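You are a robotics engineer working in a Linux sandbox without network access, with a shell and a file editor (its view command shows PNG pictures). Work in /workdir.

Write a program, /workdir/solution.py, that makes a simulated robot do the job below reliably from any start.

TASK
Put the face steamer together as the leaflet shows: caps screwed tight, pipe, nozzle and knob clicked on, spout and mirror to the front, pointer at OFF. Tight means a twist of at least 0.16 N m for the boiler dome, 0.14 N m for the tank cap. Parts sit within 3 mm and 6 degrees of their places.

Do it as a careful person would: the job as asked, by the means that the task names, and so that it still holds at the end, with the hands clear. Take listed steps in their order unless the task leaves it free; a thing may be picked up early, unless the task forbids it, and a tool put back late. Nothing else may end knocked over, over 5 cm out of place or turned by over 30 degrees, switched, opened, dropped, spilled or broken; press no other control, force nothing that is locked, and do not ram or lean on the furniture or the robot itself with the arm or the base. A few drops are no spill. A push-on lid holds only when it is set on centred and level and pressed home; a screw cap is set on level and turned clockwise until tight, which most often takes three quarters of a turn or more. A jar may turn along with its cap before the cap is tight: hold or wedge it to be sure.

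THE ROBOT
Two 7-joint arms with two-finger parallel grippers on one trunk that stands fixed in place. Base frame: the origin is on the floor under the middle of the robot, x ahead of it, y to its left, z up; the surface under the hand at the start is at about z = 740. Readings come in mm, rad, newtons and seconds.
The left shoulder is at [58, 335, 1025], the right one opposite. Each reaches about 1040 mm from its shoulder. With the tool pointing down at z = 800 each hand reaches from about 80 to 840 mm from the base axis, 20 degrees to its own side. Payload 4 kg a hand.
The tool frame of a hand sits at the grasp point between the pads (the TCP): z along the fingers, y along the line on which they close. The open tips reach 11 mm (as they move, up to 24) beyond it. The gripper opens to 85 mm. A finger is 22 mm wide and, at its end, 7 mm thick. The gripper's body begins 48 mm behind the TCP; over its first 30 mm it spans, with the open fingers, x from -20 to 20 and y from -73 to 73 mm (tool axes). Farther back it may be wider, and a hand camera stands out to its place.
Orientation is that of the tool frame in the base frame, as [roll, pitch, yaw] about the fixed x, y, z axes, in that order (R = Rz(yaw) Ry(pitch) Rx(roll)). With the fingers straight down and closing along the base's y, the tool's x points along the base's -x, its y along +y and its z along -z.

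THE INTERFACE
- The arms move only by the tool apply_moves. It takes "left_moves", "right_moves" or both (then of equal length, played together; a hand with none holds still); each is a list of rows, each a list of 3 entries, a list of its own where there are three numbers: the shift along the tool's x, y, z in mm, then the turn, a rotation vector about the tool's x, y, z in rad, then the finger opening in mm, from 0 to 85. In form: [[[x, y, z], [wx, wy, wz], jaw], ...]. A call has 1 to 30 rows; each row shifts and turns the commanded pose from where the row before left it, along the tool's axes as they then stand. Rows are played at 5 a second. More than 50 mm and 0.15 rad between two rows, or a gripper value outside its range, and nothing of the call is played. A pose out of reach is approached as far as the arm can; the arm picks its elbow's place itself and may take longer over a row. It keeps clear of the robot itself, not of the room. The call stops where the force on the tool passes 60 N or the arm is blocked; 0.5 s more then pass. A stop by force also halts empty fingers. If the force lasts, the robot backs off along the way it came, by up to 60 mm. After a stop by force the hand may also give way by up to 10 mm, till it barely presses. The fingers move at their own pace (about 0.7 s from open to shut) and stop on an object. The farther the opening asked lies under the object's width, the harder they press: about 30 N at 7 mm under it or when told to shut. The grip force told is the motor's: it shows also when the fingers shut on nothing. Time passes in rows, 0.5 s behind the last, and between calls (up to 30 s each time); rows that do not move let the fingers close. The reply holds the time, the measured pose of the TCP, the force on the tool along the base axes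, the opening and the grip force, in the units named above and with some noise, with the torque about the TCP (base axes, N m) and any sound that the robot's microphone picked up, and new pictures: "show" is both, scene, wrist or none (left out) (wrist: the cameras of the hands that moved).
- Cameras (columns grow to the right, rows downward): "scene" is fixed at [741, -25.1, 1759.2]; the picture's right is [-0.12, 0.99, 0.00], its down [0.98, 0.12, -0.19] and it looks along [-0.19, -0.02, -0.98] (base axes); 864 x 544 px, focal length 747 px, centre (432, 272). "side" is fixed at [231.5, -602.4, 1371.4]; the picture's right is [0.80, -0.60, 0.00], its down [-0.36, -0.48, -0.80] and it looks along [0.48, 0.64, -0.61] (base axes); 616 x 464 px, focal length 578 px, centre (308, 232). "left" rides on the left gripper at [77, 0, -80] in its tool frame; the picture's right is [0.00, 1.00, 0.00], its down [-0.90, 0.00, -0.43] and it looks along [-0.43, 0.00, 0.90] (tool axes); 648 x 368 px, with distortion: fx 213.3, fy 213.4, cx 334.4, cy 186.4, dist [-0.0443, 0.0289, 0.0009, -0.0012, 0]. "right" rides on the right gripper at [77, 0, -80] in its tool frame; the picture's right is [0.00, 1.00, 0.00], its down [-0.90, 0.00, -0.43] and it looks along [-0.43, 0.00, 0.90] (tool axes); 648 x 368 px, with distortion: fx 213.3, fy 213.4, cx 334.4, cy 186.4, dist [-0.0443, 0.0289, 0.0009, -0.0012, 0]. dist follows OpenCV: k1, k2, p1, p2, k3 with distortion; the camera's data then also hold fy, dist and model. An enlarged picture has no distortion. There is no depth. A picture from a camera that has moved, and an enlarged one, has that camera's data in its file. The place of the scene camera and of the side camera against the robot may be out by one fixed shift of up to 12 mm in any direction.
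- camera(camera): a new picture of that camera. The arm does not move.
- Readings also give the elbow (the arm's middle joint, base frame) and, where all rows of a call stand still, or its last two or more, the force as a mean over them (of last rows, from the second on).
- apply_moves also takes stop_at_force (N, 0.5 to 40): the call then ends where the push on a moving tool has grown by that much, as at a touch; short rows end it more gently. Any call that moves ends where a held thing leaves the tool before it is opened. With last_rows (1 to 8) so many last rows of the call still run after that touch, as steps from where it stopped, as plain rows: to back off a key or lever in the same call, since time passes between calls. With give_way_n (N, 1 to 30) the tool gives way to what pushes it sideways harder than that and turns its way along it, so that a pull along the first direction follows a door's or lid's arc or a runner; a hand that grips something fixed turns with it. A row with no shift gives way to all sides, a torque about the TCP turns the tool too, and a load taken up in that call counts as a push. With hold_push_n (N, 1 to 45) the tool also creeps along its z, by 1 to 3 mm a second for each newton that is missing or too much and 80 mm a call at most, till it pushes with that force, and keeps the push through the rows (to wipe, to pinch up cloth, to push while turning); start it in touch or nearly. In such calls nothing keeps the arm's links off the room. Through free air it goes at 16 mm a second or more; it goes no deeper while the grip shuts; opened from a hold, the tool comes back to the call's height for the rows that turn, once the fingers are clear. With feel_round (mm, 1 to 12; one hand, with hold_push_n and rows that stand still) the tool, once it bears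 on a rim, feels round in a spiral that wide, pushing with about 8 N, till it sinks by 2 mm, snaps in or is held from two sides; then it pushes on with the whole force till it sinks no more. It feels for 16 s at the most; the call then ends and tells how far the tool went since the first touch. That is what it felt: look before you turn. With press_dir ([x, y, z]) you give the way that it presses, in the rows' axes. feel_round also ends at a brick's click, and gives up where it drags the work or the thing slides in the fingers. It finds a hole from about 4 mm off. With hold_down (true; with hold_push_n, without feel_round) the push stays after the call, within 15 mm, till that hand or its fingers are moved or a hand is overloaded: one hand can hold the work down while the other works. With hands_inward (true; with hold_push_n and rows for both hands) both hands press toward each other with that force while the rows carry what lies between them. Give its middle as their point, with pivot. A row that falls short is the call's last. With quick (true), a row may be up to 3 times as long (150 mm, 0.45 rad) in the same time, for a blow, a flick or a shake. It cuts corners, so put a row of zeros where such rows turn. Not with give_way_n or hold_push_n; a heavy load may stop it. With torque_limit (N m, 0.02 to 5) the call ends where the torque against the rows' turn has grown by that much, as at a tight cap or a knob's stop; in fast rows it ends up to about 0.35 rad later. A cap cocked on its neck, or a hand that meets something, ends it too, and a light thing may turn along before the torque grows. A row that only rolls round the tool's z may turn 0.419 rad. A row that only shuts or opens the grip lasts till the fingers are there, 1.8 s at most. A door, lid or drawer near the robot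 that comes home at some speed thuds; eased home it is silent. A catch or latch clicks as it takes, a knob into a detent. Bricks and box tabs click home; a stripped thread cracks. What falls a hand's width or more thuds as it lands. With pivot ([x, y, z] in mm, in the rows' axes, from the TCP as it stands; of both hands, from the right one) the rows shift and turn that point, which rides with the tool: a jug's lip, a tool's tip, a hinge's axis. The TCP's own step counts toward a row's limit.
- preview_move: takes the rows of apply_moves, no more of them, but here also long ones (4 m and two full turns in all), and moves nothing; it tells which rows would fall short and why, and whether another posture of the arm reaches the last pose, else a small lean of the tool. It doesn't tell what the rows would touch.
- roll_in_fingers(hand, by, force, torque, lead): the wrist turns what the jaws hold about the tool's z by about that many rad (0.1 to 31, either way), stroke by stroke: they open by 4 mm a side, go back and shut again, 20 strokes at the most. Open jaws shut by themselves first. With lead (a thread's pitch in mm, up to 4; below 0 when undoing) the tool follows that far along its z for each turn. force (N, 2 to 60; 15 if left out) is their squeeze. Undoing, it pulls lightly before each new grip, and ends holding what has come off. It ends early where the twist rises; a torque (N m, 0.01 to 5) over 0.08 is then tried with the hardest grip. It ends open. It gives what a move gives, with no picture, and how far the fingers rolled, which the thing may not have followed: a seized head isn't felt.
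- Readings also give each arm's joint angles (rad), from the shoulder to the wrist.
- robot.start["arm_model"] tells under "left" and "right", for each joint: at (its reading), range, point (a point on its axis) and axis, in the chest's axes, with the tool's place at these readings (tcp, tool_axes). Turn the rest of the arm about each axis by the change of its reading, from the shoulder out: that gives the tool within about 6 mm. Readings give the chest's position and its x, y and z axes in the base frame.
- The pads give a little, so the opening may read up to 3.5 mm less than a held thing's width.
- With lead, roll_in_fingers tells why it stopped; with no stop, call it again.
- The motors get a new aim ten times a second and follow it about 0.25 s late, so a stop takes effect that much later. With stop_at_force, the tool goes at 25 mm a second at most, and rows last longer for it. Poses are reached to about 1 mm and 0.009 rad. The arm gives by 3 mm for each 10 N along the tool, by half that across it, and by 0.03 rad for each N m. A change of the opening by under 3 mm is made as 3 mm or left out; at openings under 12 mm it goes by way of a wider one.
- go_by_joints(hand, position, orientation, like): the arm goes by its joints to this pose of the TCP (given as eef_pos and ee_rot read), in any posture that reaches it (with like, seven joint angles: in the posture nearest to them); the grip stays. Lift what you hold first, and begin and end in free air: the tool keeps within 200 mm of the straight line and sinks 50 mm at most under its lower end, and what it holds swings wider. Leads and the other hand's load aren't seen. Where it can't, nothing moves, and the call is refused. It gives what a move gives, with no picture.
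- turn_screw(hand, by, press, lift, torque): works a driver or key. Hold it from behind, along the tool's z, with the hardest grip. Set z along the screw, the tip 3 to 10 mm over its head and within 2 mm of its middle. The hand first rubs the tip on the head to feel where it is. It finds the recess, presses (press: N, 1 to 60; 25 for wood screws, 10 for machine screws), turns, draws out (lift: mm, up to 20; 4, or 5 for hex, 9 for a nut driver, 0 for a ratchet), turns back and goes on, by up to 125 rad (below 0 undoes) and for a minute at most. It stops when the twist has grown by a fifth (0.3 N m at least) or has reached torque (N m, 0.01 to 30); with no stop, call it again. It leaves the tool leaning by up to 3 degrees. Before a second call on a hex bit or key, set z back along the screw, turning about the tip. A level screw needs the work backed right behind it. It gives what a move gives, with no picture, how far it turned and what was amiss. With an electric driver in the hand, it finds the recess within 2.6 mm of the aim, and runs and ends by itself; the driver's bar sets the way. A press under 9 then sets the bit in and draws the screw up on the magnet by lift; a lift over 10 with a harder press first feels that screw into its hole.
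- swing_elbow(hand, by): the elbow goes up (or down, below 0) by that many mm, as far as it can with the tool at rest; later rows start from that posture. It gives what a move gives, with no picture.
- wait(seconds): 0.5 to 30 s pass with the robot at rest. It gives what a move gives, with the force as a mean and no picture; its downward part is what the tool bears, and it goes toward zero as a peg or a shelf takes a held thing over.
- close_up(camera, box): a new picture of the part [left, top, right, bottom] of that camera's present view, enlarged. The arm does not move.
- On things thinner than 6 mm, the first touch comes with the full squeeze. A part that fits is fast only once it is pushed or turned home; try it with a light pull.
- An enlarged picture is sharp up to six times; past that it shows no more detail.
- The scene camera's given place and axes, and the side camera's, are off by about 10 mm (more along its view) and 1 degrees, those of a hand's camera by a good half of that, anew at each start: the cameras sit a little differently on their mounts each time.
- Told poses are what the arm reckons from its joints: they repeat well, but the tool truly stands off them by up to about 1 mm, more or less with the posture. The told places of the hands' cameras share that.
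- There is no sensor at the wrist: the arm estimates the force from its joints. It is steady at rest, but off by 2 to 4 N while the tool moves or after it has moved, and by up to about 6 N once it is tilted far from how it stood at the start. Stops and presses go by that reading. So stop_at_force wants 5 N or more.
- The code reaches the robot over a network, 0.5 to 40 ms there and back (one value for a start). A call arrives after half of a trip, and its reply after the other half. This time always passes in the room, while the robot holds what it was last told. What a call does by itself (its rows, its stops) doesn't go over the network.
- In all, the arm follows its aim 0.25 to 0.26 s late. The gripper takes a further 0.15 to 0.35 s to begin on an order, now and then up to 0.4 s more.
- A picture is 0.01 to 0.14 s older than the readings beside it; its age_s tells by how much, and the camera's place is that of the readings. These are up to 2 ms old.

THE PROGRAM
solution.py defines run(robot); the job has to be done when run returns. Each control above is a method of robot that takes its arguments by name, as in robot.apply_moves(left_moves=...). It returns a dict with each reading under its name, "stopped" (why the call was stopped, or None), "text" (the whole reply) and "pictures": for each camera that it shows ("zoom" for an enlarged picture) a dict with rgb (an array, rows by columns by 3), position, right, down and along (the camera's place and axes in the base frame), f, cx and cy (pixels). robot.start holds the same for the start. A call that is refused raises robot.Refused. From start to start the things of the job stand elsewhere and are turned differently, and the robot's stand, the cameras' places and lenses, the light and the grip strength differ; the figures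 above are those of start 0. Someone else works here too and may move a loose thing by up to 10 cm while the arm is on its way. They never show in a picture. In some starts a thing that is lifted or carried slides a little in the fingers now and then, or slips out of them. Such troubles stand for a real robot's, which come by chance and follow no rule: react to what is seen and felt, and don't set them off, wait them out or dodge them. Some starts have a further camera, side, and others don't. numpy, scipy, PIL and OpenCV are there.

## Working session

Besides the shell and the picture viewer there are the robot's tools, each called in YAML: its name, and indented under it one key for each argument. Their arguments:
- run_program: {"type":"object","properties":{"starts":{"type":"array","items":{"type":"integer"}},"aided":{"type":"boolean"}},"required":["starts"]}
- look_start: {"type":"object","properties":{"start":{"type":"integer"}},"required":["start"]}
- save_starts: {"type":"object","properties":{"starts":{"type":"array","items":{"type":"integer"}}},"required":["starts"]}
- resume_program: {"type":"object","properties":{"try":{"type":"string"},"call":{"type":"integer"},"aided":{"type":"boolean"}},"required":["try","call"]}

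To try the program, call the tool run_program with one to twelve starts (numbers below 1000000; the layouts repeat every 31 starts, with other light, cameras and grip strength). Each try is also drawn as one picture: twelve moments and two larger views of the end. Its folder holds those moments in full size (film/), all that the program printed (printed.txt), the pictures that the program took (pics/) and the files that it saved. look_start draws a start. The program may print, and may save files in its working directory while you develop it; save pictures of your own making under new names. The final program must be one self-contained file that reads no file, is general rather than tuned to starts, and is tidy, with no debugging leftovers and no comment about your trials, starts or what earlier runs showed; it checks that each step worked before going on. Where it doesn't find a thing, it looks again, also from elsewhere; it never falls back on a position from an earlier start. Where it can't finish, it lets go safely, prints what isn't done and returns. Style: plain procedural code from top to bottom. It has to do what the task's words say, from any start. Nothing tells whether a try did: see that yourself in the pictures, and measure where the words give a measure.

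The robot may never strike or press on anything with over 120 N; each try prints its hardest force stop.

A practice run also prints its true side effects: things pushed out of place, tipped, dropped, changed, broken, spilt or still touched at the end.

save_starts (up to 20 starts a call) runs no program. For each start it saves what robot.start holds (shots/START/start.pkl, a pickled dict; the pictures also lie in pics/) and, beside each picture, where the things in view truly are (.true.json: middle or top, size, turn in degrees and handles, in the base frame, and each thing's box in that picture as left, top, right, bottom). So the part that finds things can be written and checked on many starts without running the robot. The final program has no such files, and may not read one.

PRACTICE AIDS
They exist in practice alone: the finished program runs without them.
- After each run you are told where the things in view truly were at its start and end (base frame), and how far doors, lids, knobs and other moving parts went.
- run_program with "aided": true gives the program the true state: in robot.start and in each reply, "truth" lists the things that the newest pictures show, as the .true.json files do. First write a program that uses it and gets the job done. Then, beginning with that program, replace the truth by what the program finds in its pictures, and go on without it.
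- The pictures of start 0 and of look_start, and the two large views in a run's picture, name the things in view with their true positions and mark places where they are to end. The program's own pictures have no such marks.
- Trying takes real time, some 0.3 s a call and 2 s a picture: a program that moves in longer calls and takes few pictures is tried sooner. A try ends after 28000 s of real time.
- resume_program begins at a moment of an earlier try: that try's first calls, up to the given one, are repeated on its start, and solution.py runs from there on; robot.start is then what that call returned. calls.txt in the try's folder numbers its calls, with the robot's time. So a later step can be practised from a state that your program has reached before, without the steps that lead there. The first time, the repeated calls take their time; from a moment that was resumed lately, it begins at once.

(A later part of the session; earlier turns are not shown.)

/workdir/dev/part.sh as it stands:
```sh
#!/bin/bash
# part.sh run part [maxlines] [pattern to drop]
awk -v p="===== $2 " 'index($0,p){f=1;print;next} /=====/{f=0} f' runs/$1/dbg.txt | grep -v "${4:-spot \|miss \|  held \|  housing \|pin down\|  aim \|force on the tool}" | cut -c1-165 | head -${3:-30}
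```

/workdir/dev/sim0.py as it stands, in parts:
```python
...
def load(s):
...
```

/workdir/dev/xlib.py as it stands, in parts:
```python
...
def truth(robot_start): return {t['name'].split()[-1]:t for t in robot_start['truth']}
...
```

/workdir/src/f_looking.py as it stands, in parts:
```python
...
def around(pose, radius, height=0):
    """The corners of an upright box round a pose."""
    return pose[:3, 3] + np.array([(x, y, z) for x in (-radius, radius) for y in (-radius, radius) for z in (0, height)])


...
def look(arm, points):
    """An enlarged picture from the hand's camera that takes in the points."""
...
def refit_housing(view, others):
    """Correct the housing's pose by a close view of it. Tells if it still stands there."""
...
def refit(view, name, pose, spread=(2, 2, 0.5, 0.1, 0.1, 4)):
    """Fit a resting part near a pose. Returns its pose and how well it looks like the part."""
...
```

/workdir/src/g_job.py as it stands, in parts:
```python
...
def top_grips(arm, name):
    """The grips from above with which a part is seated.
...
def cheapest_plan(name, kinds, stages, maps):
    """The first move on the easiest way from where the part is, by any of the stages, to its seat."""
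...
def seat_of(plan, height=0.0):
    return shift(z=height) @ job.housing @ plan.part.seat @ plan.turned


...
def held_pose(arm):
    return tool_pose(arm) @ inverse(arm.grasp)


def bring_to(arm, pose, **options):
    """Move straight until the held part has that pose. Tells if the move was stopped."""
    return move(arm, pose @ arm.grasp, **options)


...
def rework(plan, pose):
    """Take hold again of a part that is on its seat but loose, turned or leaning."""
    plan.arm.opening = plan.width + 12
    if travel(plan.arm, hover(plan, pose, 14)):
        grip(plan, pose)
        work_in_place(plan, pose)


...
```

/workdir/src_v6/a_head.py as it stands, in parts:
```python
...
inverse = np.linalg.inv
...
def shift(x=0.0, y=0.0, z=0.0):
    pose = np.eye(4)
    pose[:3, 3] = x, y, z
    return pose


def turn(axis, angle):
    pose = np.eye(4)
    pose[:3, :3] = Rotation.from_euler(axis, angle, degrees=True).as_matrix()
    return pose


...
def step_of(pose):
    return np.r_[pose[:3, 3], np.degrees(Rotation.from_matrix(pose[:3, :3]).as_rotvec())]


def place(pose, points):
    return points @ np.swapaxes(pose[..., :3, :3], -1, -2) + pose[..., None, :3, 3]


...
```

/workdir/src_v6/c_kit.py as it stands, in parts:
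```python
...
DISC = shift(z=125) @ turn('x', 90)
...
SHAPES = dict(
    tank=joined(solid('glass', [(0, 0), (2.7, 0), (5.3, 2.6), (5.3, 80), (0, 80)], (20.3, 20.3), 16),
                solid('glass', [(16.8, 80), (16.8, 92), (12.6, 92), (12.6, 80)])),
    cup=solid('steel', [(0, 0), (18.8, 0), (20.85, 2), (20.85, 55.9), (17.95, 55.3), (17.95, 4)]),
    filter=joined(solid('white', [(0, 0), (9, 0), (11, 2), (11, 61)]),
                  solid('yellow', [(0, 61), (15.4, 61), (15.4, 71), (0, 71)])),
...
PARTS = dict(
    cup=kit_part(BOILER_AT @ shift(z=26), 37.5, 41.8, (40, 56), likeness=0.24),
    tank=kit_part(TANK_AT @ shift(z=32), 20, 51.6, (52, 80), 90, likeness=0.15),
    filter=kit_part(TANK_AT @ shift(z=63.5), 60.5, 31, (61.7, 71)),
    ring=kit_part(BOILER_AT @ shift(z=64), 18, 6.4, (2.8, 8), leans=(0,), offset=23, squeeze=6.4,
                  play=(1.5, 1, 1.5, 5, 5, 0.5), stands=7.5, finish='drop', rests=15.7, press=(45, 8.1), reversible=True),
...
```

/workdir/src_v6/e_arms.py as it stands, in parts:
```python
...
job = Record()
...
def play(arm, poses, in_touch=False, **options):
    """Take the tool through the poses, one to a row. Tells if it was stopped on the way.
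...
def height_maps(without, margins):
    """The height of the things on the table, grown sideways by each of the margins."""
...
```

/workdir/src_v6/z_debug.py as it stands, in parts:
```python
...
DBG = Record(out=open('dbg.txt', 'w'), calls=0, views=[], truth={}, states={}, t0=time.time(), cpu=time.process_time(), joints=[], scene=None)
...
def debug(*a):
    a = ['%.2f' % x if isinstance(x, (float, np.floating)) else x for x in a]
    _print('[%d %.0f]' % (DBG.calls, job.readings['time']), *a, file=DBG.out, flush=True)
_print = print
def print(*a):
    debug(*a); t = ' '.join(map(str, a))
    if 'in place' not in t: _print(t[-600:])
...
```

```bash
cd /workdir; dev/part.sh 026_start229 mirror 60 xxxx | cut -c1-200; dev/part.sh 026_start249 mirror 60 xxxx| cut -c1-200; dev/part.sh 025_start219 mirror 60 xxxx| cut -c1-200; python3 - <<'EOF'
import json,glob
for f in glob.glob('shots/0/pics/*scene.true.json'):
    for t in json.load(open(f))['things']:
        if 'mirror' in t['name'] or 'housing' in t['name']: print(t)
    print({k:v for k,v in json.load(open(f)).items() if k!='things'})
EOF
```

```text
[380 640] ===== mirror real 1184 cpu 39
[380 640] plan mirror right cost 6.3 w 58.0 lean 0 tilt 0->0 tool 0/10->0/10 wind 3->29 bend 75->78 
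[383 651] plan mirror right cost 9.8 w 58.0 lean -8 tilt 2->0 tool 6/-18->8/-18 wind 165->204 bend 68->55 
[388 662]   hover 0.45 [ 0.19  0.34 -0.33  0.15 -0.11  0.01] 
[391 668]   grip 57.60 30.40 [ 0.54 -0.06 -0.14 -0.3   0.39  0.22]
[394 674]   held 0.66 [ 0.2   0.19  0.   -0.05 -0.11 -0.09]
[394 674]   held 0.67 [ 0.38  0.18 -0.2  -0.02  0.   -0.11]
[394 674]        chose 0.66 w 57.60 
[394 674]   housing 0.51 [ 0.36 -0.53 -0.06 -0.    0.01  0.09]
[396 675]   held 0.66 [-0.04 -0.21 -0.02  0.01  0.03  0.06]
[396 675]   held 0.65 [ 0.01 -0.21 -0.09  0.03  0.08  0.05]
[396 675]        chose 0.66 w 57.60 
[396 675]   housing 0.52 [-0.15 -0.06 -0.08 -0.    0.01  0.11]
[397 677]   aim [ 0.93  0.42 28.91  0.18 -0.37  0.3 ]
[400 680]   down [ 0.12  0.12 -0.39  0.18 -0.26  0.31] [0.0, -0.5, 0.5]
[407 686]   housing 0.53 [ 0.04 -0.57  0.07 -0.01 -0.    0.01]
[407 686]   check 0.36/0.36 [-0.07  0.44 -0.27 -1.82 -0.1   0.37] [-0.07  0.51 -0.23 -1.79 -0.1   0.39] 
[411 696]   housing 0.54 [ 0.48  0.81  0.24 -0.02 -0.   -0.03]
[411 696]   check 0.52/0.58 [-0.17 -0.88 -0.2  -2.19 -0.01  0.61] [-0.05 -1.7  -0.47 -2.66 -0.09  0.5 ] 
[411 696] The mirror is in place.
[412 702] end real 1277 cpu 41
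[363 627] ===== mirror real 1166 cpu 38
[363 627] plan mirror right cost 9.2 w 58.0 lean 8 tilt 0->0 tool -8/18->-8/18 wind -3->41 bend 56->62 
[367 640]    miss [-0.15  0.16  0.27 -0.27 -0.25  0.43] [-0.269, 0.895, -0.557, 0.965, 0.131, 1.206, 2.988]
[368 640]   hover 0.52 [ 0.68 -0.25  0.14 -0.21 -0.35  0.01] 
[371 646]   grip 57.80 22.20 [ 0.32  0.81 -0.69 -0.11 -0.01 -0.03]
[373 652]    miss [ 0.6  -0.2   1.5   0.18  0.13 -0.04] [0.417, 1.007, -0.372, 0.635, 0.209, 1.208, 2.286]
[374 652]   held 0.67 [ 0.2   0.49 -0.12 -0.04 -0.2  -0.07]
[374 652]   held 0.67 [ 0.63  0.43 -0.49 -0.01  0.32 -0.1 ]
[374 652]        chose 0.67 w 57.80 
[374 652]   housing 0.58 [-0.78  0.94  0.34 -0.01 -0.   -0.08]
[376 653]   held 0.68 [-0.19  0.13 -0.22 -0.04  0.03  0.15]
[376 653]   held 0.69 [ 0.07  0.08 -0.46 -0.11  0.35  0.1 ]
[376 653]        chose 0.68 w 57.80 
[376 653]   housing 0.57 [-0.11  0.09 -0.01 -0.01 -0.   -0.11]
[377 655]   aim [-0.22 -0.33 29.29 -0.09  0.14  0.2 ]
[380 658]    ! stopped in row 5 (right hand): the force on the tool changed by as much as was asked
[380 658]   down [ 0.98  1.64 18.97  0.06 -0.26  0.15] [-2.2, -0.7, -0.3]
[382 658]   held 0.68 [ 0.02 -0.05  0.04  0.01  0.86 -0.03]
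[382 658]   held 0.68 [ 0.   -0.05  0.05 -0.03  0.88 -0.04]
[382 658]        chose 0.68 w 57.80 
[382 658]   housing 0.57 [-0.07 -0.03  0.07 -0.01 -0.   -0.07]
[383 660]   aim [-0.41 -0.47 28.68  0.04  0.18  0.06]
[386 664]   down [-0.43 -1.39 -0.44 -0.26 -0.09 -0.49] [-1.6, -1.5, 0.8]
[393 670]   housing 0.62 [-0.03  0.08 -0.09 -0.02  0.   -0.11]
[393 670]   check 0.53/0.59 [-0.02 -0.86 -0.2  -2.33 -0.21  0.38] [ 0.29 -1.72 -0.44 -2.79 -0.38  0.35] 
[393 670] The mirror is in place.
[394 676] end real 1243 cpu 40
[361 636] ===== mirror real 1395 cpu 49
[361 636] plan mirror right cost 6.3 w 58.0 lean 0 tilt 0->0 tool 0/10->0/10 wind 2->34 bend 74->77 
[366 650]   hover 0.56 [ 0.44 -0.07 -0.07 -0.11 -0.24 -0.  ] 
[369 656]   grip 56.80 23.60 [-0.04  0.42 -0.28  0.3  -0.08 -0.05]
[371 662]    miss [ 0.23 -0.42 -1.8  -0.13  0.11 -0.12] [0.37, 1.025, -0.517, 0.585, 0.312, 1.477, 2.386]
[372 662]   held 0.69 [ 0.32 -0.3  -0.02  0.21  0.06 -0.06]
[372 662]   held 0.69 [ 0.52 -0.29 -0.25  0.17  0.24 -0.07]
[372 662]        chose 0.69 w 56.80 
[372 662]   housing 0.67 [-1.02 -0.17  0.09 -0.01  0.   -0.01]
[374 663]   held 0.68 [-0.04 -0.21 -0.   -0.01  0.16 -0.03]
[374 663]   held 0.68 [-0.05 -0.21  0.01 -0.01  0.15 -0.03]
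[374 663]        chose 0.68 w 56.80 
[374 663]   housing 0.62 [-0.03 -0.06 -0.02 -0.01  0.01 -0.01]
[375 665]   aim [-0.22  0.6  28.83  0.26 -0.08 -0.35]
[378 668]    ! stopped in row 5 (right hand): the force on the tool changed by as much as was asked
[378 668]   down [ 0.32  1.06 19.63  0.26 -0.08  0.11] [0.8, -1.4, -0.1]
[380 668]   held 0.69 [ 0.07 -0.    0.08 -0.11  0.45 -0.12]
[380 668]   held 0.70 [-0.07 -0.    0.23 -0.09  0.33 -0.1 ]
[380 668]        chose 0.70 w 56.80 
[380 668]   housing 0.62 [ 0.03 -0.04  0.05 -0.01  0.    0.  ]
[381 670]   aim [ 0.2   0.25 29.51 -0.02 -0.28  0.06]
[384 673]    ! stopped in row 4 (right hand): the force on the tool changed by as much as was asked
[384 673]   down [-0.01  0.44 19.21 -0.14  0.01  0.18] [0.3, 0.1, -0.9]
[385 691]   felt [-0.92  1.14 -0.84  0.79  0.92 -1.01] [3.1, 2.5, 6.6]
[386 691]   held 0.70 [ 0.35  0.24  0.23 -0.86  1.53  0.08]
[386 691]   held 0.73 [ 0.11  0.24  0.5  -0.87  1.32  0.06]
[386 691]        chose 0.73 w 56.80 
[386 691]   housing 0.64 [ 0.16  0.05  0.13 -0.01  0.    0.11]
[393 697]   housing 0.60 [-0.19 -0.16  0.07 -0.01  0.   -0.05]
[393 697]   check 0.57/0.58 [ 0.55 -0.61 -0.25  2.15 -0.1   0.07] [ 1.14 -0.8  -0.22  2.08 -0.37  0.04] 
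[396 702]   housing 0.60 [ 0.13  0.17 -0.03 -0.01  0.   -0.01]
[396 702]   check 0.53/0.54 [ 0.36 -0.45 -0.57  2.2  -0.09  0.07] [ 0.75 -0.62 -0.58  2.12 -0.27  0.04] 
[398 706]   housing 0.70 [ 0.23 -0.02 -0.16 -0.    0.01 -0.  ]
[398 706]   check 0.43/0.43 [-0.   -0.36 -0.43  2.25  0.24 -0.18] [-0.2  -0.69 -0.27  2.17  0.26 -0.14] 
[399 709]    miss [-0.08 -0.77  1.29 -0.21  0.11  0.14] [0.55, 1.051, -0.375, 0.445, 0.323, 1.67, 1.955]
[400 709]   housing 0.71 [-0.27 -0.05 -0.13 -0.01  0.   -0.05]
[400 709]   check 0.47/0.48 [-0.37 -0.5  -0.38  2.2   0.26 -0.  ] [-0.78 -0.75 -0.28  2.12  0.45  0.06] 
[404 718]   grip 56.80 23.70 [-1.25 -0.22  0.36  0.18 -0.34 -0.25]
[411 724]   housing 0.59 [-0.35 -0.13  0.23 -0.01 -0.   -0.  ]
[411 724]   check 0.58/0.63 [ 0.55 -1.04  0.13 -2.46 -0.05  0.22] [ 0.97 -1.59  0.04 -2.74 -0.26  0.14] 
[411 724] The mirror is in place.
[412 731] end real 1593 cpu 53
{'name': 'steamer housing', 'centre': [642.0, 15.0, 772.0], 'size': [210.0, 150.0, 64.0], 'yaw': -91.0, 'tilt': 0, 'foot_top_z': [740.0, 804.0], 'box': [402, 277, 575, 411]}
{'name': 'stem mirror', 'centre': [717.0, -309.0, 821.0], 'size': [58.0, 10.0, 154.0], 'yaw': -91.0, 'tilt': 1, 'foot_top_z': [744.0, 898.0], 'box': [187, 359, 242, 374]}
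{'time_s': 0.0}
```

```bash
cd /workdir; cat dev/build.py; cat > dev/x_lean.py <<'EOF'

# ---- test harness: the mirror alone, released in several ways
import random
X = Record(rng=random.Random(round(time.time() * 1000) % 100000), variant='A', res={})
_back, _assemble = back_against_socket, assemble
def back_against_socket(plan):
    arm = plan.arm
    def swung(h, a, y=0): return seat_of(plan, h) @ shift(y=y) @ DISC @ turn('x', a) @ inverse(DISC)
    bring_to(arm, swung(4, -1.5), pitch=3, still=0)
    bring_to(arm, swung(-0.3, 0), pitch=3, still=0)
    if X.variant == 'A': return _back(plan)
    if X.variant == 'B':
        bring_to(arm, swung(4, 0), pitch=3, still=0)
        play(arm, [swung(4 - 4.7 * s, 3 * s, s) @ arm.grasp for s in np.linspace(0, 1, 7)[1:]])
    else:
        tipped = shift(z=10) @ turn('x', 2.3) @ shift(z=-10)
        bring_to(arm, seat_of(plan, 0.5) @ tipped, pitch=2, still=0)
        bring_to(arm, seat_of(plan, -0.7) @ shift(y=dict(C=4.9, D=5.9)[X.variant]) @ tipped, pitch=1.5, still=0)
    debug('   before release', step_of(inverse(seat_of(plan) @ shift(z=125)) @ held_pose(arm) @ shift(z=125)), job.readings[arm.name + '_wrist_force'])
def assemble(name):
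    if name != 'mirror': return
    _assemble(name); part = PARTS[name]; pose = job.housing @ part.seat; n = 0
    for trial in range(60):
        if n >= 20: break
        if trial % 4 == 0 or plan.cost == np.inf:
            lean, slant = X.rng.choice([(8, 10), (-15, 18), (0, 10), (8, 18), (-8, 18), (0, 0), (-15, 18)])
            part.leans, part.slants = (lean,), (slant, -slant)
            del job.fitted[name]; job.loose[name] = job.housing @ part.seat
            plan = cheapest_plan(name, top_grips(job.arms[1], name), [], height_maps(name, (2, 5, 10)))
            del job.loose[name]; job.fitted[name] = part.seat
            if plan.cost == np.inf: continue
        X.variant = 'ABCD'[n % 4]; n += 1
        rework(plan, pose); arm = plan.arm; seat = seat_of(plan); shape = SHAPES[name]
        view = look(arm, np.vstack([place(seat, shape['points']), around(seat_of(plan, 20), 50)]))
        refit_housing(view, [(shape, seat)]); seat = seat_of(plan)
        home, s1 = refit(view, name, seat, [0.5, 0.5, 0.7, 1, 1, 3])
        pose, s2 = refit(view, name, seat, [1, 1, 1, 3, 3, 3])
        t, h = DBG.truth.get('mirror'), DBG.truth.get('housing')
        true = (turn('z', -h['yaw'])[:2, :2] @ (np.array(t['centre']) - h['centre'])[:2] - [2, 60]) if t and h else None
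        a = step_of(inverse(seat) @ pose)
        debug('TRIAL', X.variant, lean, slant, 'home %.2f' % s1, step_of(inverse(seat) @ home), 'free %.2f' % s2, a, 'true', true, t and t['tilt'])
        X.res.setdefault(X.variant, []).append('%.1f' % a[3])
_debug_end = debug_end
def debug_end():
    _print(' | '.join(k + ' ' + ' '.join(v) for k, v in X.res.items())); _debug_end()
EOF
python3 dev/build.py debug -x dev/x_lean.py
```

```text
import sys,glob,re,pickle
# build.py [final] | [debug [run_dir part]]
extra=''
if '-x' in sys.argv: i=sys.argv.index('-x'); extra=open(sys.argv[i+1]).read(); del sys.argv[i:i+2]
parts=sorted(glob.glob('/workdir/src/[a-y]_*.py')); s=''.join(open(p).read() for p in parts)
if sys.argv[1:2]==['final']:
    s=''.join(l for l in s.splitlines(True) if not l.rstrip().endswith('#D'))
else:
    res=None
    if len(sys.argv)>2:
        L=pickle.load(open(sys.argv[2]+'/log.pkl','rb')); res=L['states'][sys.argv[3]]; print('resume at call',pickle.loads(res)['calls']); res=pickle.dumps((res,*L['scene']))
    am=pickle.load(open('/workdir/shots/0/start.pkl','rb'))['arm_model']
    s+='\nRESUME=%r\nARM_MODEL=%r\n'%(res,am)+open('/workdir/src/z_debug.py').read()+extra
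open('/workdir/solution.py','w').write(s); compile(s,'s','exec'); print(len(s.splitlines()),'lines')
1840 lines
```

run_program:
  starts: [219,220,225,229,232,236,249]
  aided: true

```text
start 219: the program ran to its end; ended at 465 s after 305 calls; force stops 0; side effects: none; picture: runs/027_start219/film.png
truly, at the start (base frame, mm): steamer housing middle [593.0, 50.0, 772.0], turned -92.0 degrees; boiler cup middle [515.0, 267.0, 772.0], turned -92.0 degrees; sealing ring middle [715.0, 383.0, 755.0], turned -92.0 degrees; herb basket middle [710.0, 258.0, 759.0], turned -92.0 degrees; cucumber chunk middle [667.0, 320.0, 764.0], turned -92.0 degrees; water tank middle [511.0, -258.0, 790.0], turned -90.0 degrees; filter cartridge middle [611.0, -138.0, 779.0], turned -90.0 degrees; battery pack middle [611.0, -258.0, 772.0], turned -90.0 degrees; scent vial middle [561.0, -198.0, 768.0], turned -90.0 degrees; stem mirror middle [708.0, -263.0, 821.0], turned -90.0 degrees; boiler dome middle [525.0, 391.0, 783.0], turned -92.0 degrees; steam pipe middle [610.0, 258.0, 771.0], turned -92.0 degrees; nozzle head middle [622.0, 393.0, 769.0], turned -127.0 degrees; tank cap middle [511.0, -138.0, 758.0], turned -90.0 degrees; timer knob middle [706.0, -133.0, 753.0], turned -40.0 degrees; blue boiler tray middle [617.0, 322.0, 746.0], turned -92.0 degrees
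truly, at the end (base frame, mm): steamer housing middle [593.0, 50.0, 772.0], turned -92.0 degrees; boiler cup middle [515.0, 267.0, 772.0], turned -92.0 degrees; sealing ring middle [715.0, 383.0, 755.0], turned -92.0 degrees; herb basket middle [710.0, 258.0, 759.0], turned -92.0 degrees; cucumber chunk middle [667.0, 320.0, 764.0], turned -92.0 degrees; water tank middle [511.0, -258.0, 790.0], turned -90.0 degrees; filter cartridge middle [611.0, -138.0, 779.0], turned -90.0 degrees; battery pack middle [611.0, -258.0, 772.0], turned -90.0 degrees; scent vial middle [561.0, -198.0, 768.0], turned -90.0 degrees; stem mirror middle [651.0, 46.0, 849.0], turned -91.0 degrees; boiler dome middle [525.0, 391.0, 783.0], turned -92.0 degrees; steam pipe middle [610.0, 258.0, 771.0], turned -92.0 degrees; nozzle head middle [622.0, 393.0, 769.0], turned -127.0 degrees; tank cap middle [511.0, -138.0, 758.0], turned -90.0 degrees; timer knob middle [706.0, -133.0, 753.0], turned -40.0 degrees; blue boiler tray middle [617.0, 322.0, 746.0], turned -92.0 degrees
A -0.1 -0.2 1.8 0.7 0.7 | B -2.6 -1.0 0.6 -1.8 2.9 | C -1.6 -0.1 3.2 0.5 -0.8 | D 2.3 2.4 2.4 0.7 2.3

start 220: the program ran to its end; ended at 440 s after 286 calls; force stops 0; side effects: none; picture: runs/027_start220/film.png
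truly, at the start (base frame, mm): steamer housing middle [680.0, 0.0, 772.0], turned -76.0 degrees; boiler cup middle [562.0, 215.0, 772.0], turned -89.0 degrees; sealing ring middle [754.0, 345.0, 755.0], turned -89.0 degrees; herb basket middle [757.0, 220.0, 759.0], turned -89.0 degrees; cucumber chunk middle [710.0, 279.0, 764.0], turned -89.0 degrees; water tank middle [555.0, -328.0, 790.0], turned -97.0 degrees; filter cartridge middle [670.0, -222.0, 779.0], turned -97.0 degrees; battery pack middle [655.0, -341.0, 772.0], turned -97.0 degrees; scent vial middle [613.0, -275.0, 768.0], turned -97.0 degrees; stem mirror middle [750.0, -358.0, 821.0], turned -97.0 degrees; boiler dome middle [564.0, 340.0, 783.0], turned -89.0 degrees; steam pipe middle [657.0, 213.0, 771.0], turned -89.0 degrees; nozzle head middle [661.0, 348.0, 769.0], turned -124.0 degrees; tank cap middle [571.0, -209.0, 758.0], turned -97.0 degrees; timer knob middle [765.0, -229.0, 753.0], turned -47.0 degrees; blue boiler tray middle [661.0, 278.0, 746.0], turned -89.0 degrees
truly, at the end (base frame, mm): steamer housing middle [680.0, 0.0, 772.0], turned -76.0 degrees; boiler cup middle [562.0, 215.0, 772.0], turned -89.0 degrees; sealing ring middle [754.0, 345.0, 755.0], turned -89.0 degrees; herb basket middle [757.0, 220.0, 759.0], turned -89.0 degrees; cucumber chunk middle [710.0, 279.0, 764.0], turned -89.0 degrees; water tank middle [555.0, -328.0, 790.0], turned -97.0 degrees; filter cartridge middle [670.0, -222.0, 779.0], turned -97.0 degrees; battery pack middle [655.0, -341.0, 772.0], turned -97.0 degrees; scent vial middle [613.0, -275.0, 768.0], turned -97.0 degrees; stem mirror middle [740.0, 12.0, 849.0], turned -75.0 degrees; boiler dome middle [564.0, 340.0, 783.0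], turned -89.0 degrees; steam pipe middle [657.0, 213.0, 771.0], turned -89.0 degrees; nozzle head middle [661.0, 348.0, 769.0], turned -124.0 degrees; tank cap middle [571.0, -209.0, 758.0], turned -97.0 degrees; timer knob middle [765.0, -229.0, 753.0], turned -47.0 degrees; blue tank tray middle [657.0, -280.0, 752.0], turned -97.0 degrees
A 0.7 0.7 2.3 -1.8 0.7 | B 0.7 -0.7 -1.4 -1.9 -0.9 | C 0.6 0.7 -0.2 3.1 3.0 | D -1.8 -0.5 -0.6 -0.6 -0.4

start 225: the program ran to its end; ended at 504 s after 302 calls; force stops 0; side effects: none; picture: runs/027_start225/film.png
truly, at the start (base frame, mm): steamer housing middle [673.0, 54.0, 772.0], turned -95.0 degrees; boiler cup middle [576.0, 255.0, 772.0], turned -92.0 degrees; sealing ring middle [775.0, 374.0, 755.0], turned -92.0 degrees; herb basket middle [771.0, 249.0, 759.0], turned -92.0 degrees; cucumber chunk middle [728.0, 310.0, 764.0], turned -92.0 degrees; water tank middle [579.0, -296.0, 790.0], turned -83.0 degrees; filter cartridge middle [664.0, -165.0, 779.0], turned -83.0 degrees; battery pack middle [678.0, -284.0, 772.0], turned -83.0 degrees; scent vial middle [621.0, -230.0, 768.0], turned -83.0 degrees; stem mirror middle [775.0, -278.0, 821.0], turned -83.0 degrees; boiler dome middle [585.0, 379.0, 783.0], turned -92.0 degrees; steam pipe middle [671.0, 247.0, 771.0], turned -92.0 degrees; nozzle head middle [682.0, 382.0, 769.0], turned -127.0 degrees; tank cap middle [565.0, -177.0, 758.0], turned -83.0 degrees; timer knob middle [758.0, -149.0, 753.0], turned -33.0 degrees; blue boiler tray middle [678.0, 312.0, 746.0], turned -92.0 degrees
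truly, at the end (base frame, mm): steamer housing middle [673.0, 54.0, 772.0], turned -95.0 degrees; boiler cup middle [576.0, 255.0, 772.0], turned -92.0 degrees; sealing ring middle [775.0, 374.0, 755.0], turned -92.0 degrees; herb basket middle [771.0, 249.0, 759.0], turned -92.0 degrees; cucumber chunk middle [728.0, 310.0, 764.0], turned -92.0 degrees; water tank middle [579.0, -296.0, 790.0], turned -83.0 degrees; filter cartridge middle [664.0, -165.0, 779.0], turned -83.0 degrees; battery pack middle [678.0, -284.0, 772.0], turned -83.0 degrees; scent vial middle [621.0, -230.0, 768.0], turned -83.0 degrees; stem mirror middle [730.0, 48.0, 849.0], turned -95.0 degrees; boiler dome middle [585.0, 379.0, 783.0], turned -92.0 degrees; steam pipe middle [671.0, 247.0, 771.0], turned -92.0 degrees; nozzle head middle [682.0, 382.0, 769.0], turned -127.0 degrees; tank cap middle [565.0, -177.0, 758.0], turned -83.0 degrees; timer knob middle [758.0, -149.0, 753.0], turned -33.0 degrees; blue boiler tray middle [678.0, 312.0, 746.0], turned -92.0 degrees
A -1.9 -2.7 -0.9 0.6 1.9 | B 2.1 -1.9 -1.0 1.8 -1.4 | C 2.3 2.7 0.5 0.6 -2.2 | D -1.7 -0.6 -1.4 -0.6 2.1

start 229: the program ran to its end; ended at 447 s after 289 calls; force stops 0; side effects: none; picture: runs/027_start229/film.png
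truly, at the start (base frame, mm): steamer housing middle [642.0, -53.0, 772.0], turned -99.0 degrees; boiler cup middle [512.0, 162.0, 772.0], turned -91.0 degrees; sealing ring middle [709.0, 284.0, 755.0], turned -91.0 degrees; herb basket middle [707.0, 159.0, 759.0], turned -91.0 degrees; cucumber chunk middle [663.0, 220.0, 764.0], turned -91.0 degrees; water tank middle [520.0, -378.0, 790.0], turned -95.0 degrees; filter cartridge middle [631.0, -268.0, 779.0], turned -95.0 degrees; battery pack middle [619.0, -388.0, 772.0], turned -95.0 degrees; scent vial middle [575.0, -323.0, 768.0], turned -95.0 degrees; stem mirror middle [715.0, -401.0, 821.0], turned -95.0 degrees; boiler dome middle [519.0, 287.0, 783.0], turned -91.0 degrees; steam pipe middle [607.0, 155.0, 771.0], turned -91.0 degrees; nozzle head middle [616.0, 291.0, 769.0], turned -126.0 degrees; tank cap middle [531.0, -259.0, 758.0], turned -95.0 degrees; timer knob middle [726.0, -272.0, 753.0], turned -45.0 degrees; blue tank tray middle [620.0, -327.0, 752.0], turned -95.0 degrees
truly, at the end (base frame, mm): steamer housing middle [642.0, -53.0, 772.0], turned -99.0 degrees; boiler cup middle [512.0, 162.0, 772.0], turned -91.0 degrees; sealing ring middle [709.0, 284.0, 755.0], turned -91.0 degrees; herb basket middle [707.0, 159.0, 759.0], turned -91.0 degrees; cucumber chunk middle [663.0, 220.0, 764.0], turned -91.0 degrees; water tank middle [520.0, -378.0, 790.0], turned -95.0 degrees; filter cartridge middle [631.0, -268.0, 779.0], turned -95.0 degrees; battery pack middle [619.0, -388.0, 772.0], turned -95.0 degrees; scent vial middle [575.0, -323.0, 768.0], turned -95.0 degrees; stem mirror middle [702.0, -65.0, 849.0], turned -99.0 degrees; boiler dome middle [519.0, 287.0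, 783.0], turned -91.0 degrees; steam pipe middle [607.0, 155.0, 771.0], turned -91.0 degrees; nozzle head middle [616.0, 291.0, 769.0], turned -126.0 degrees; tank cap middle [531.0, -259.0, 758.0], turned -95.0 degrees; timer knob middle [726.0, -272.0, 753.0], turned -45.0 degrees; blue tank tray middle [620.0, -327.0, 752.0], turned -95.0 degrees
A 3.0 -0.6 2.2 -1.6 -1.9 | B -0.8 0.6 -2.4 -0.6 -1.2 | C 2.7 -0.9 2.1 0.6 3.2 | D 3.1 -1.8 0.6 -0.6 -0.5

start 232: the program ran to its end; ended at 480 s after 313 calls; force stops 0; side effects: none; picture: runs/027_start232/film.png
truly, at the start (base frame, mm): steamer housing middle [690.0, -52.0, 772.0], turned -92.0 degrees; boiler cup middle [567.0, 150.0, 772.0], turned -90.0 degrees; sealing ring middle [762.0, 275.0, 755.0], turned -90.0 degrees; herb basket middle [762.0, 150.0, 759.0], turned -90.0 degrees; cucumber chunk middle [717.0, 210.0, 764.0], turned -90.0 degrees; water tank middle [576.0, -377.0, 790.0], turned -87.0 degrees; filter cartridge middle [669.0, -252.0, 779.0], turned -87.0 degrees; battery pack middle [676.0, -372.0, 772.0], turned -87.0 degrees; scent vial middle [623.0, -315.0, 768.0], turned -87.0 degrees; stem mirror middle [773.0, -372.0, 821.0], turned -87.0 degrees; boiler dome middle [572.0, 275.0, 783.0], turned -90.0 degrees; steam pipe middle [662.0, 145.0, 771.0], turned -90.0 degrees; nozzle head middle [669.0, 281.0, 769.0], turned -125.0 degrees; tank cap middle [569.0, -257.0, 758.0], turned -87.0 degrees; timer knob middle [764.0, -242.0, 753.0], turned -37.0 degrees; blue boiler tray middle [667.0, 210.0, 746.0], turned -90.0 degrees
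truly, at the end (base frame, mm): steamer housing middle [690.0, -52.0, 772.0], turned -92.0 degrees; boiler cup middle [567.0, 150.0, 772.0], turned -90.0 degrees; sealing ring middle [762.0, 275.0, 755.0], turned -90.0 degrees; herb basket middle [762.0, 150.0, 759.0], turned -90.0 degrees; cucumber chunk middle [717.0, 210.0, 764.0], turned -90.0 degrees; water tank middle [576.0, -377.0, 790.0], turned -87.0 degrees; filter cartridge middle [669.0, -252.0, 779.0], turned -87.0 degrees; battery pack middle [676.0, -372.0, 772.0], turned -87.0 degrees; scent vial middle [623.0, -315.0, 768.0], turned -87.0 degrees; stem mirror middle [747.0, -57.0, 849.0], turned -92.0 degrees; boiler dome middle [572.0, 275.0, 783.0], turned -90.0 degrees; steam pipe middle [662.0, 145.0, 771.0], turned -90.0 degrees; nozzle head middle [669.0, 281.0, 769.0], turned -125.0 degrees; tank cap middle [569.0, -257.0, 758.0], turned -87.0 degrees; timer knob middle [764.0, -242.0, 753.0], turned -37.0 degrees; blue tank tray middle [668.0, -312.0, 752.0], turned -87.0 degrees
A 2.2 3.0 0.5 -0.3 -2.3 | B -1.2 -1.8 0.5 -1.8 -0.4 | C 2.2 2.8 0.5 2.2 -0.4 | D -1.6 -1.0 0.5 1.6 2.2

start 236: the program ran to its end; ended at 449 s after 294 calls; force stops 0; side effects: none; picture: runs/027_start236/film.png
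truly, at the start (base frame, mm): steamer housing middle [613.0, -54.0, 772.0], turned -78.0 degrees; boiler cup middle [494.0, 165.0, 772.0], turned -96.0 degrees; sealing ring middle [701.0, 269.0, 755.0], turned -96.0 degrees; herb basket middle [688.0, 145.0, 759.0], turned -96.0 degrees; cucumber chunk middle [650.0, 209.0, 764.0], turned -96.0 degrees; water tank middle [507.0, -369.0, 790.0], turned -91.0 degrees; filter cartridge middle [609.0, -251.0, 779.0], turned -91.0 degrees; battery pack middle [607.0, -371.0, 772.0], turned -91.0 degrees; scent vial middle [558.0, -310.0, 768.0], turned -91.0 degrees; stem mirror middle [703.0, -378.0, 821.0], turned -91.0 degrees; boiler dome middle [512.0, 289.0, 783.0], turned -96.0 degrees; steam pipe middle [588.0, 150.0, 771.0], turned -96.0 degrees; nozzle head middle [609.0, 284.0, 769.0], turned -131.0 degrees; tank cap middle [509.0, -249.0, 758.0], turned -91.0 degrees; timer knob middle [704.0, -248.0, 753.0], turned -41.0 degrees; blue boiler tray middle [600.0, 214.0, 746.0], turned -96.0 degrees
truly, at the end (base frame, mm): steamer housing middle [613.0, -54.0, 772.0], turned -78.0 degrees; boiler cup middle [494.0, 165.0, 772.0], turned -96.0 degrees; sealing ring middle [701.0, 269.0, 755.0], turned -96.0 degrees; herb basket middle [688.0, 145.0, 759.0], turned -96.0 degrees; cucumber chunk middle [650.0, 209.0, 764.0], turned -96.0 degrees; water tank middle [507.0, -369.0, 790.0], turned -91.0 degrees; filter cartridge middle [608.0, -250.0, 779.0], turned -91.0 degrees; battery pack middle [607.0, -370.0, 772.0], turned -91.0 degrees; scent vial middle [558.0, -310.0, 768.0], turned -91.0 degrees; stem mirror middle [674.0, -44.0, 849.0], turned -78.0 degrees; boiler dome middle [512.0, 289.0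, 783.0], turned -96.0 degrees; steam pipe middle [588.0, 150.0, 771.0], turned -96.0 degrees; nozzle head middle [609.0, 284.0, 769.0], turned -131.0 degrees; tank cap middle [508.0, -249.0, 758.0], turned -91.0 degrees; timer knob middle [703.0, -247.0, 753.0], turned -41.0 degrees; blue tank tray middle [603.0, -310.0, 752.0], turned -91.0 degrees
A 3.3 -0.3 3.3 -0.1 2.3 | B -1.3 -0.4 -0.3 -0.1 2.4 | C 2.4 0.8 0.8 -0.1 -0.2 | D 2.1 1.9 -0.5 2.3 -2.0

start 249: the program ran to its end; ended at 464 s after 291 calls; force stops 0; side effects: none; picture: runs/027_start249/film.png
truly, at the start (base frame, mm): steamer housing middle [644.0, 99.0, 772.0], turned -103.0 degrees; boiler cup middle [524.0, 302.0, 772.0], turned -92.0 degrees; sealing ring middle [723.0, 422.0, 755.0], turned -92.0 degrees; herb basket middle [719.0, 297.0, 759.0], turned -92.0 degrees; cucumber chunk middle [676.0, 358.0, 764.0], turned -92.0 degrees; water tank middle [519.0, -233.0, 790.0], turned -91.0 degrees; filter cartridge middle [621.0, -115.0, 779.0], turned -91.0 degrees; battery pack middle [619.0, -235.0, 772.0], turned -91.0 degrees; scent vial middle [570.0, -174.0, 768.0], turned -91.0 degrees; stem mirror middle [716.0, -241.0, 821.0], turned -91.0 degrees; boiler dome middle [533.0, 427.0, 783.0], turned -92.0 degrees; steam pipe middle [619.0, 294.0, 771.0], turned -92.0 degrees; nozzle head middle [630.0, 430.0, 769.0], turned -127.0 degrees; tank cap middle [521.0, -113.0, 758.0], turned -91.0 degrees; timer knob middle [716.0, -111.0, 753.0], turned -41.0 degrees; blue tank tray middle [615.0, -175.0, 752.0], turned -91.0 degrees
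truly, at the end (base frame, mm): steamer housing middle [644.0, 99.0, 772.0], turned -103.0 degrees; boiler cup middle [524.0, 302.0, 772.0], turned -92.0 degrees; sealing ring middle [723.0, 422.0, 755.0], turned -92.0 degrees; herb basket middle [719.0, 297.0, 759.0], turned -92.0 degrees; cucumber chunk middle [676.0, 358.0, 764.0], turned -92.0 degrees; water tank middle [519.0, -233.0, 790.0], turned -91.0 degrees; filter cartridge middle [621.0, -115.0, 779.0], turned -91.0 degrees; battery pack middle [619.0, -235.0, 772.0], turned -91.0 degrees; scent vial middle [570.0, -174.0, 768.0], turned -91.0 degrees; stem mirror middle [700.0, 85.0, 849.0], turned -103.0 degrees; boiler dome middle [533.0, 427.0, 783.0], turned -92.0 degrees; steam pipe middle [619.0, 294.0, 771.0], turned -92.0 degrees; nozzle head middle [630.0, 430.0, 769.0], turned -127.0 degrees; tank cap middle [521.0, -113.0, 758.0], turned -91.0 degrees; timer knob middle [716.0, -111.0, 753.0], turned -41.0 degrees; towel middle [622.0, -488.0, 761.0], its own corners [[533.0, -457.0, 743.0], [656.0, -532.0, 743.0], [766.0, -508.0, 743.0], [540.0, -420.0, 743.0]], 26% lying open
A -1.2 -0.3 0.7 -0.3 0.7 | B -0.1 -1.0 2.8 -1.4 -0.4 | C 3.2 1.6 3.2 -0.3 2.8 | D 0.7 -0.8 -0.2 3.2 3.2
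```

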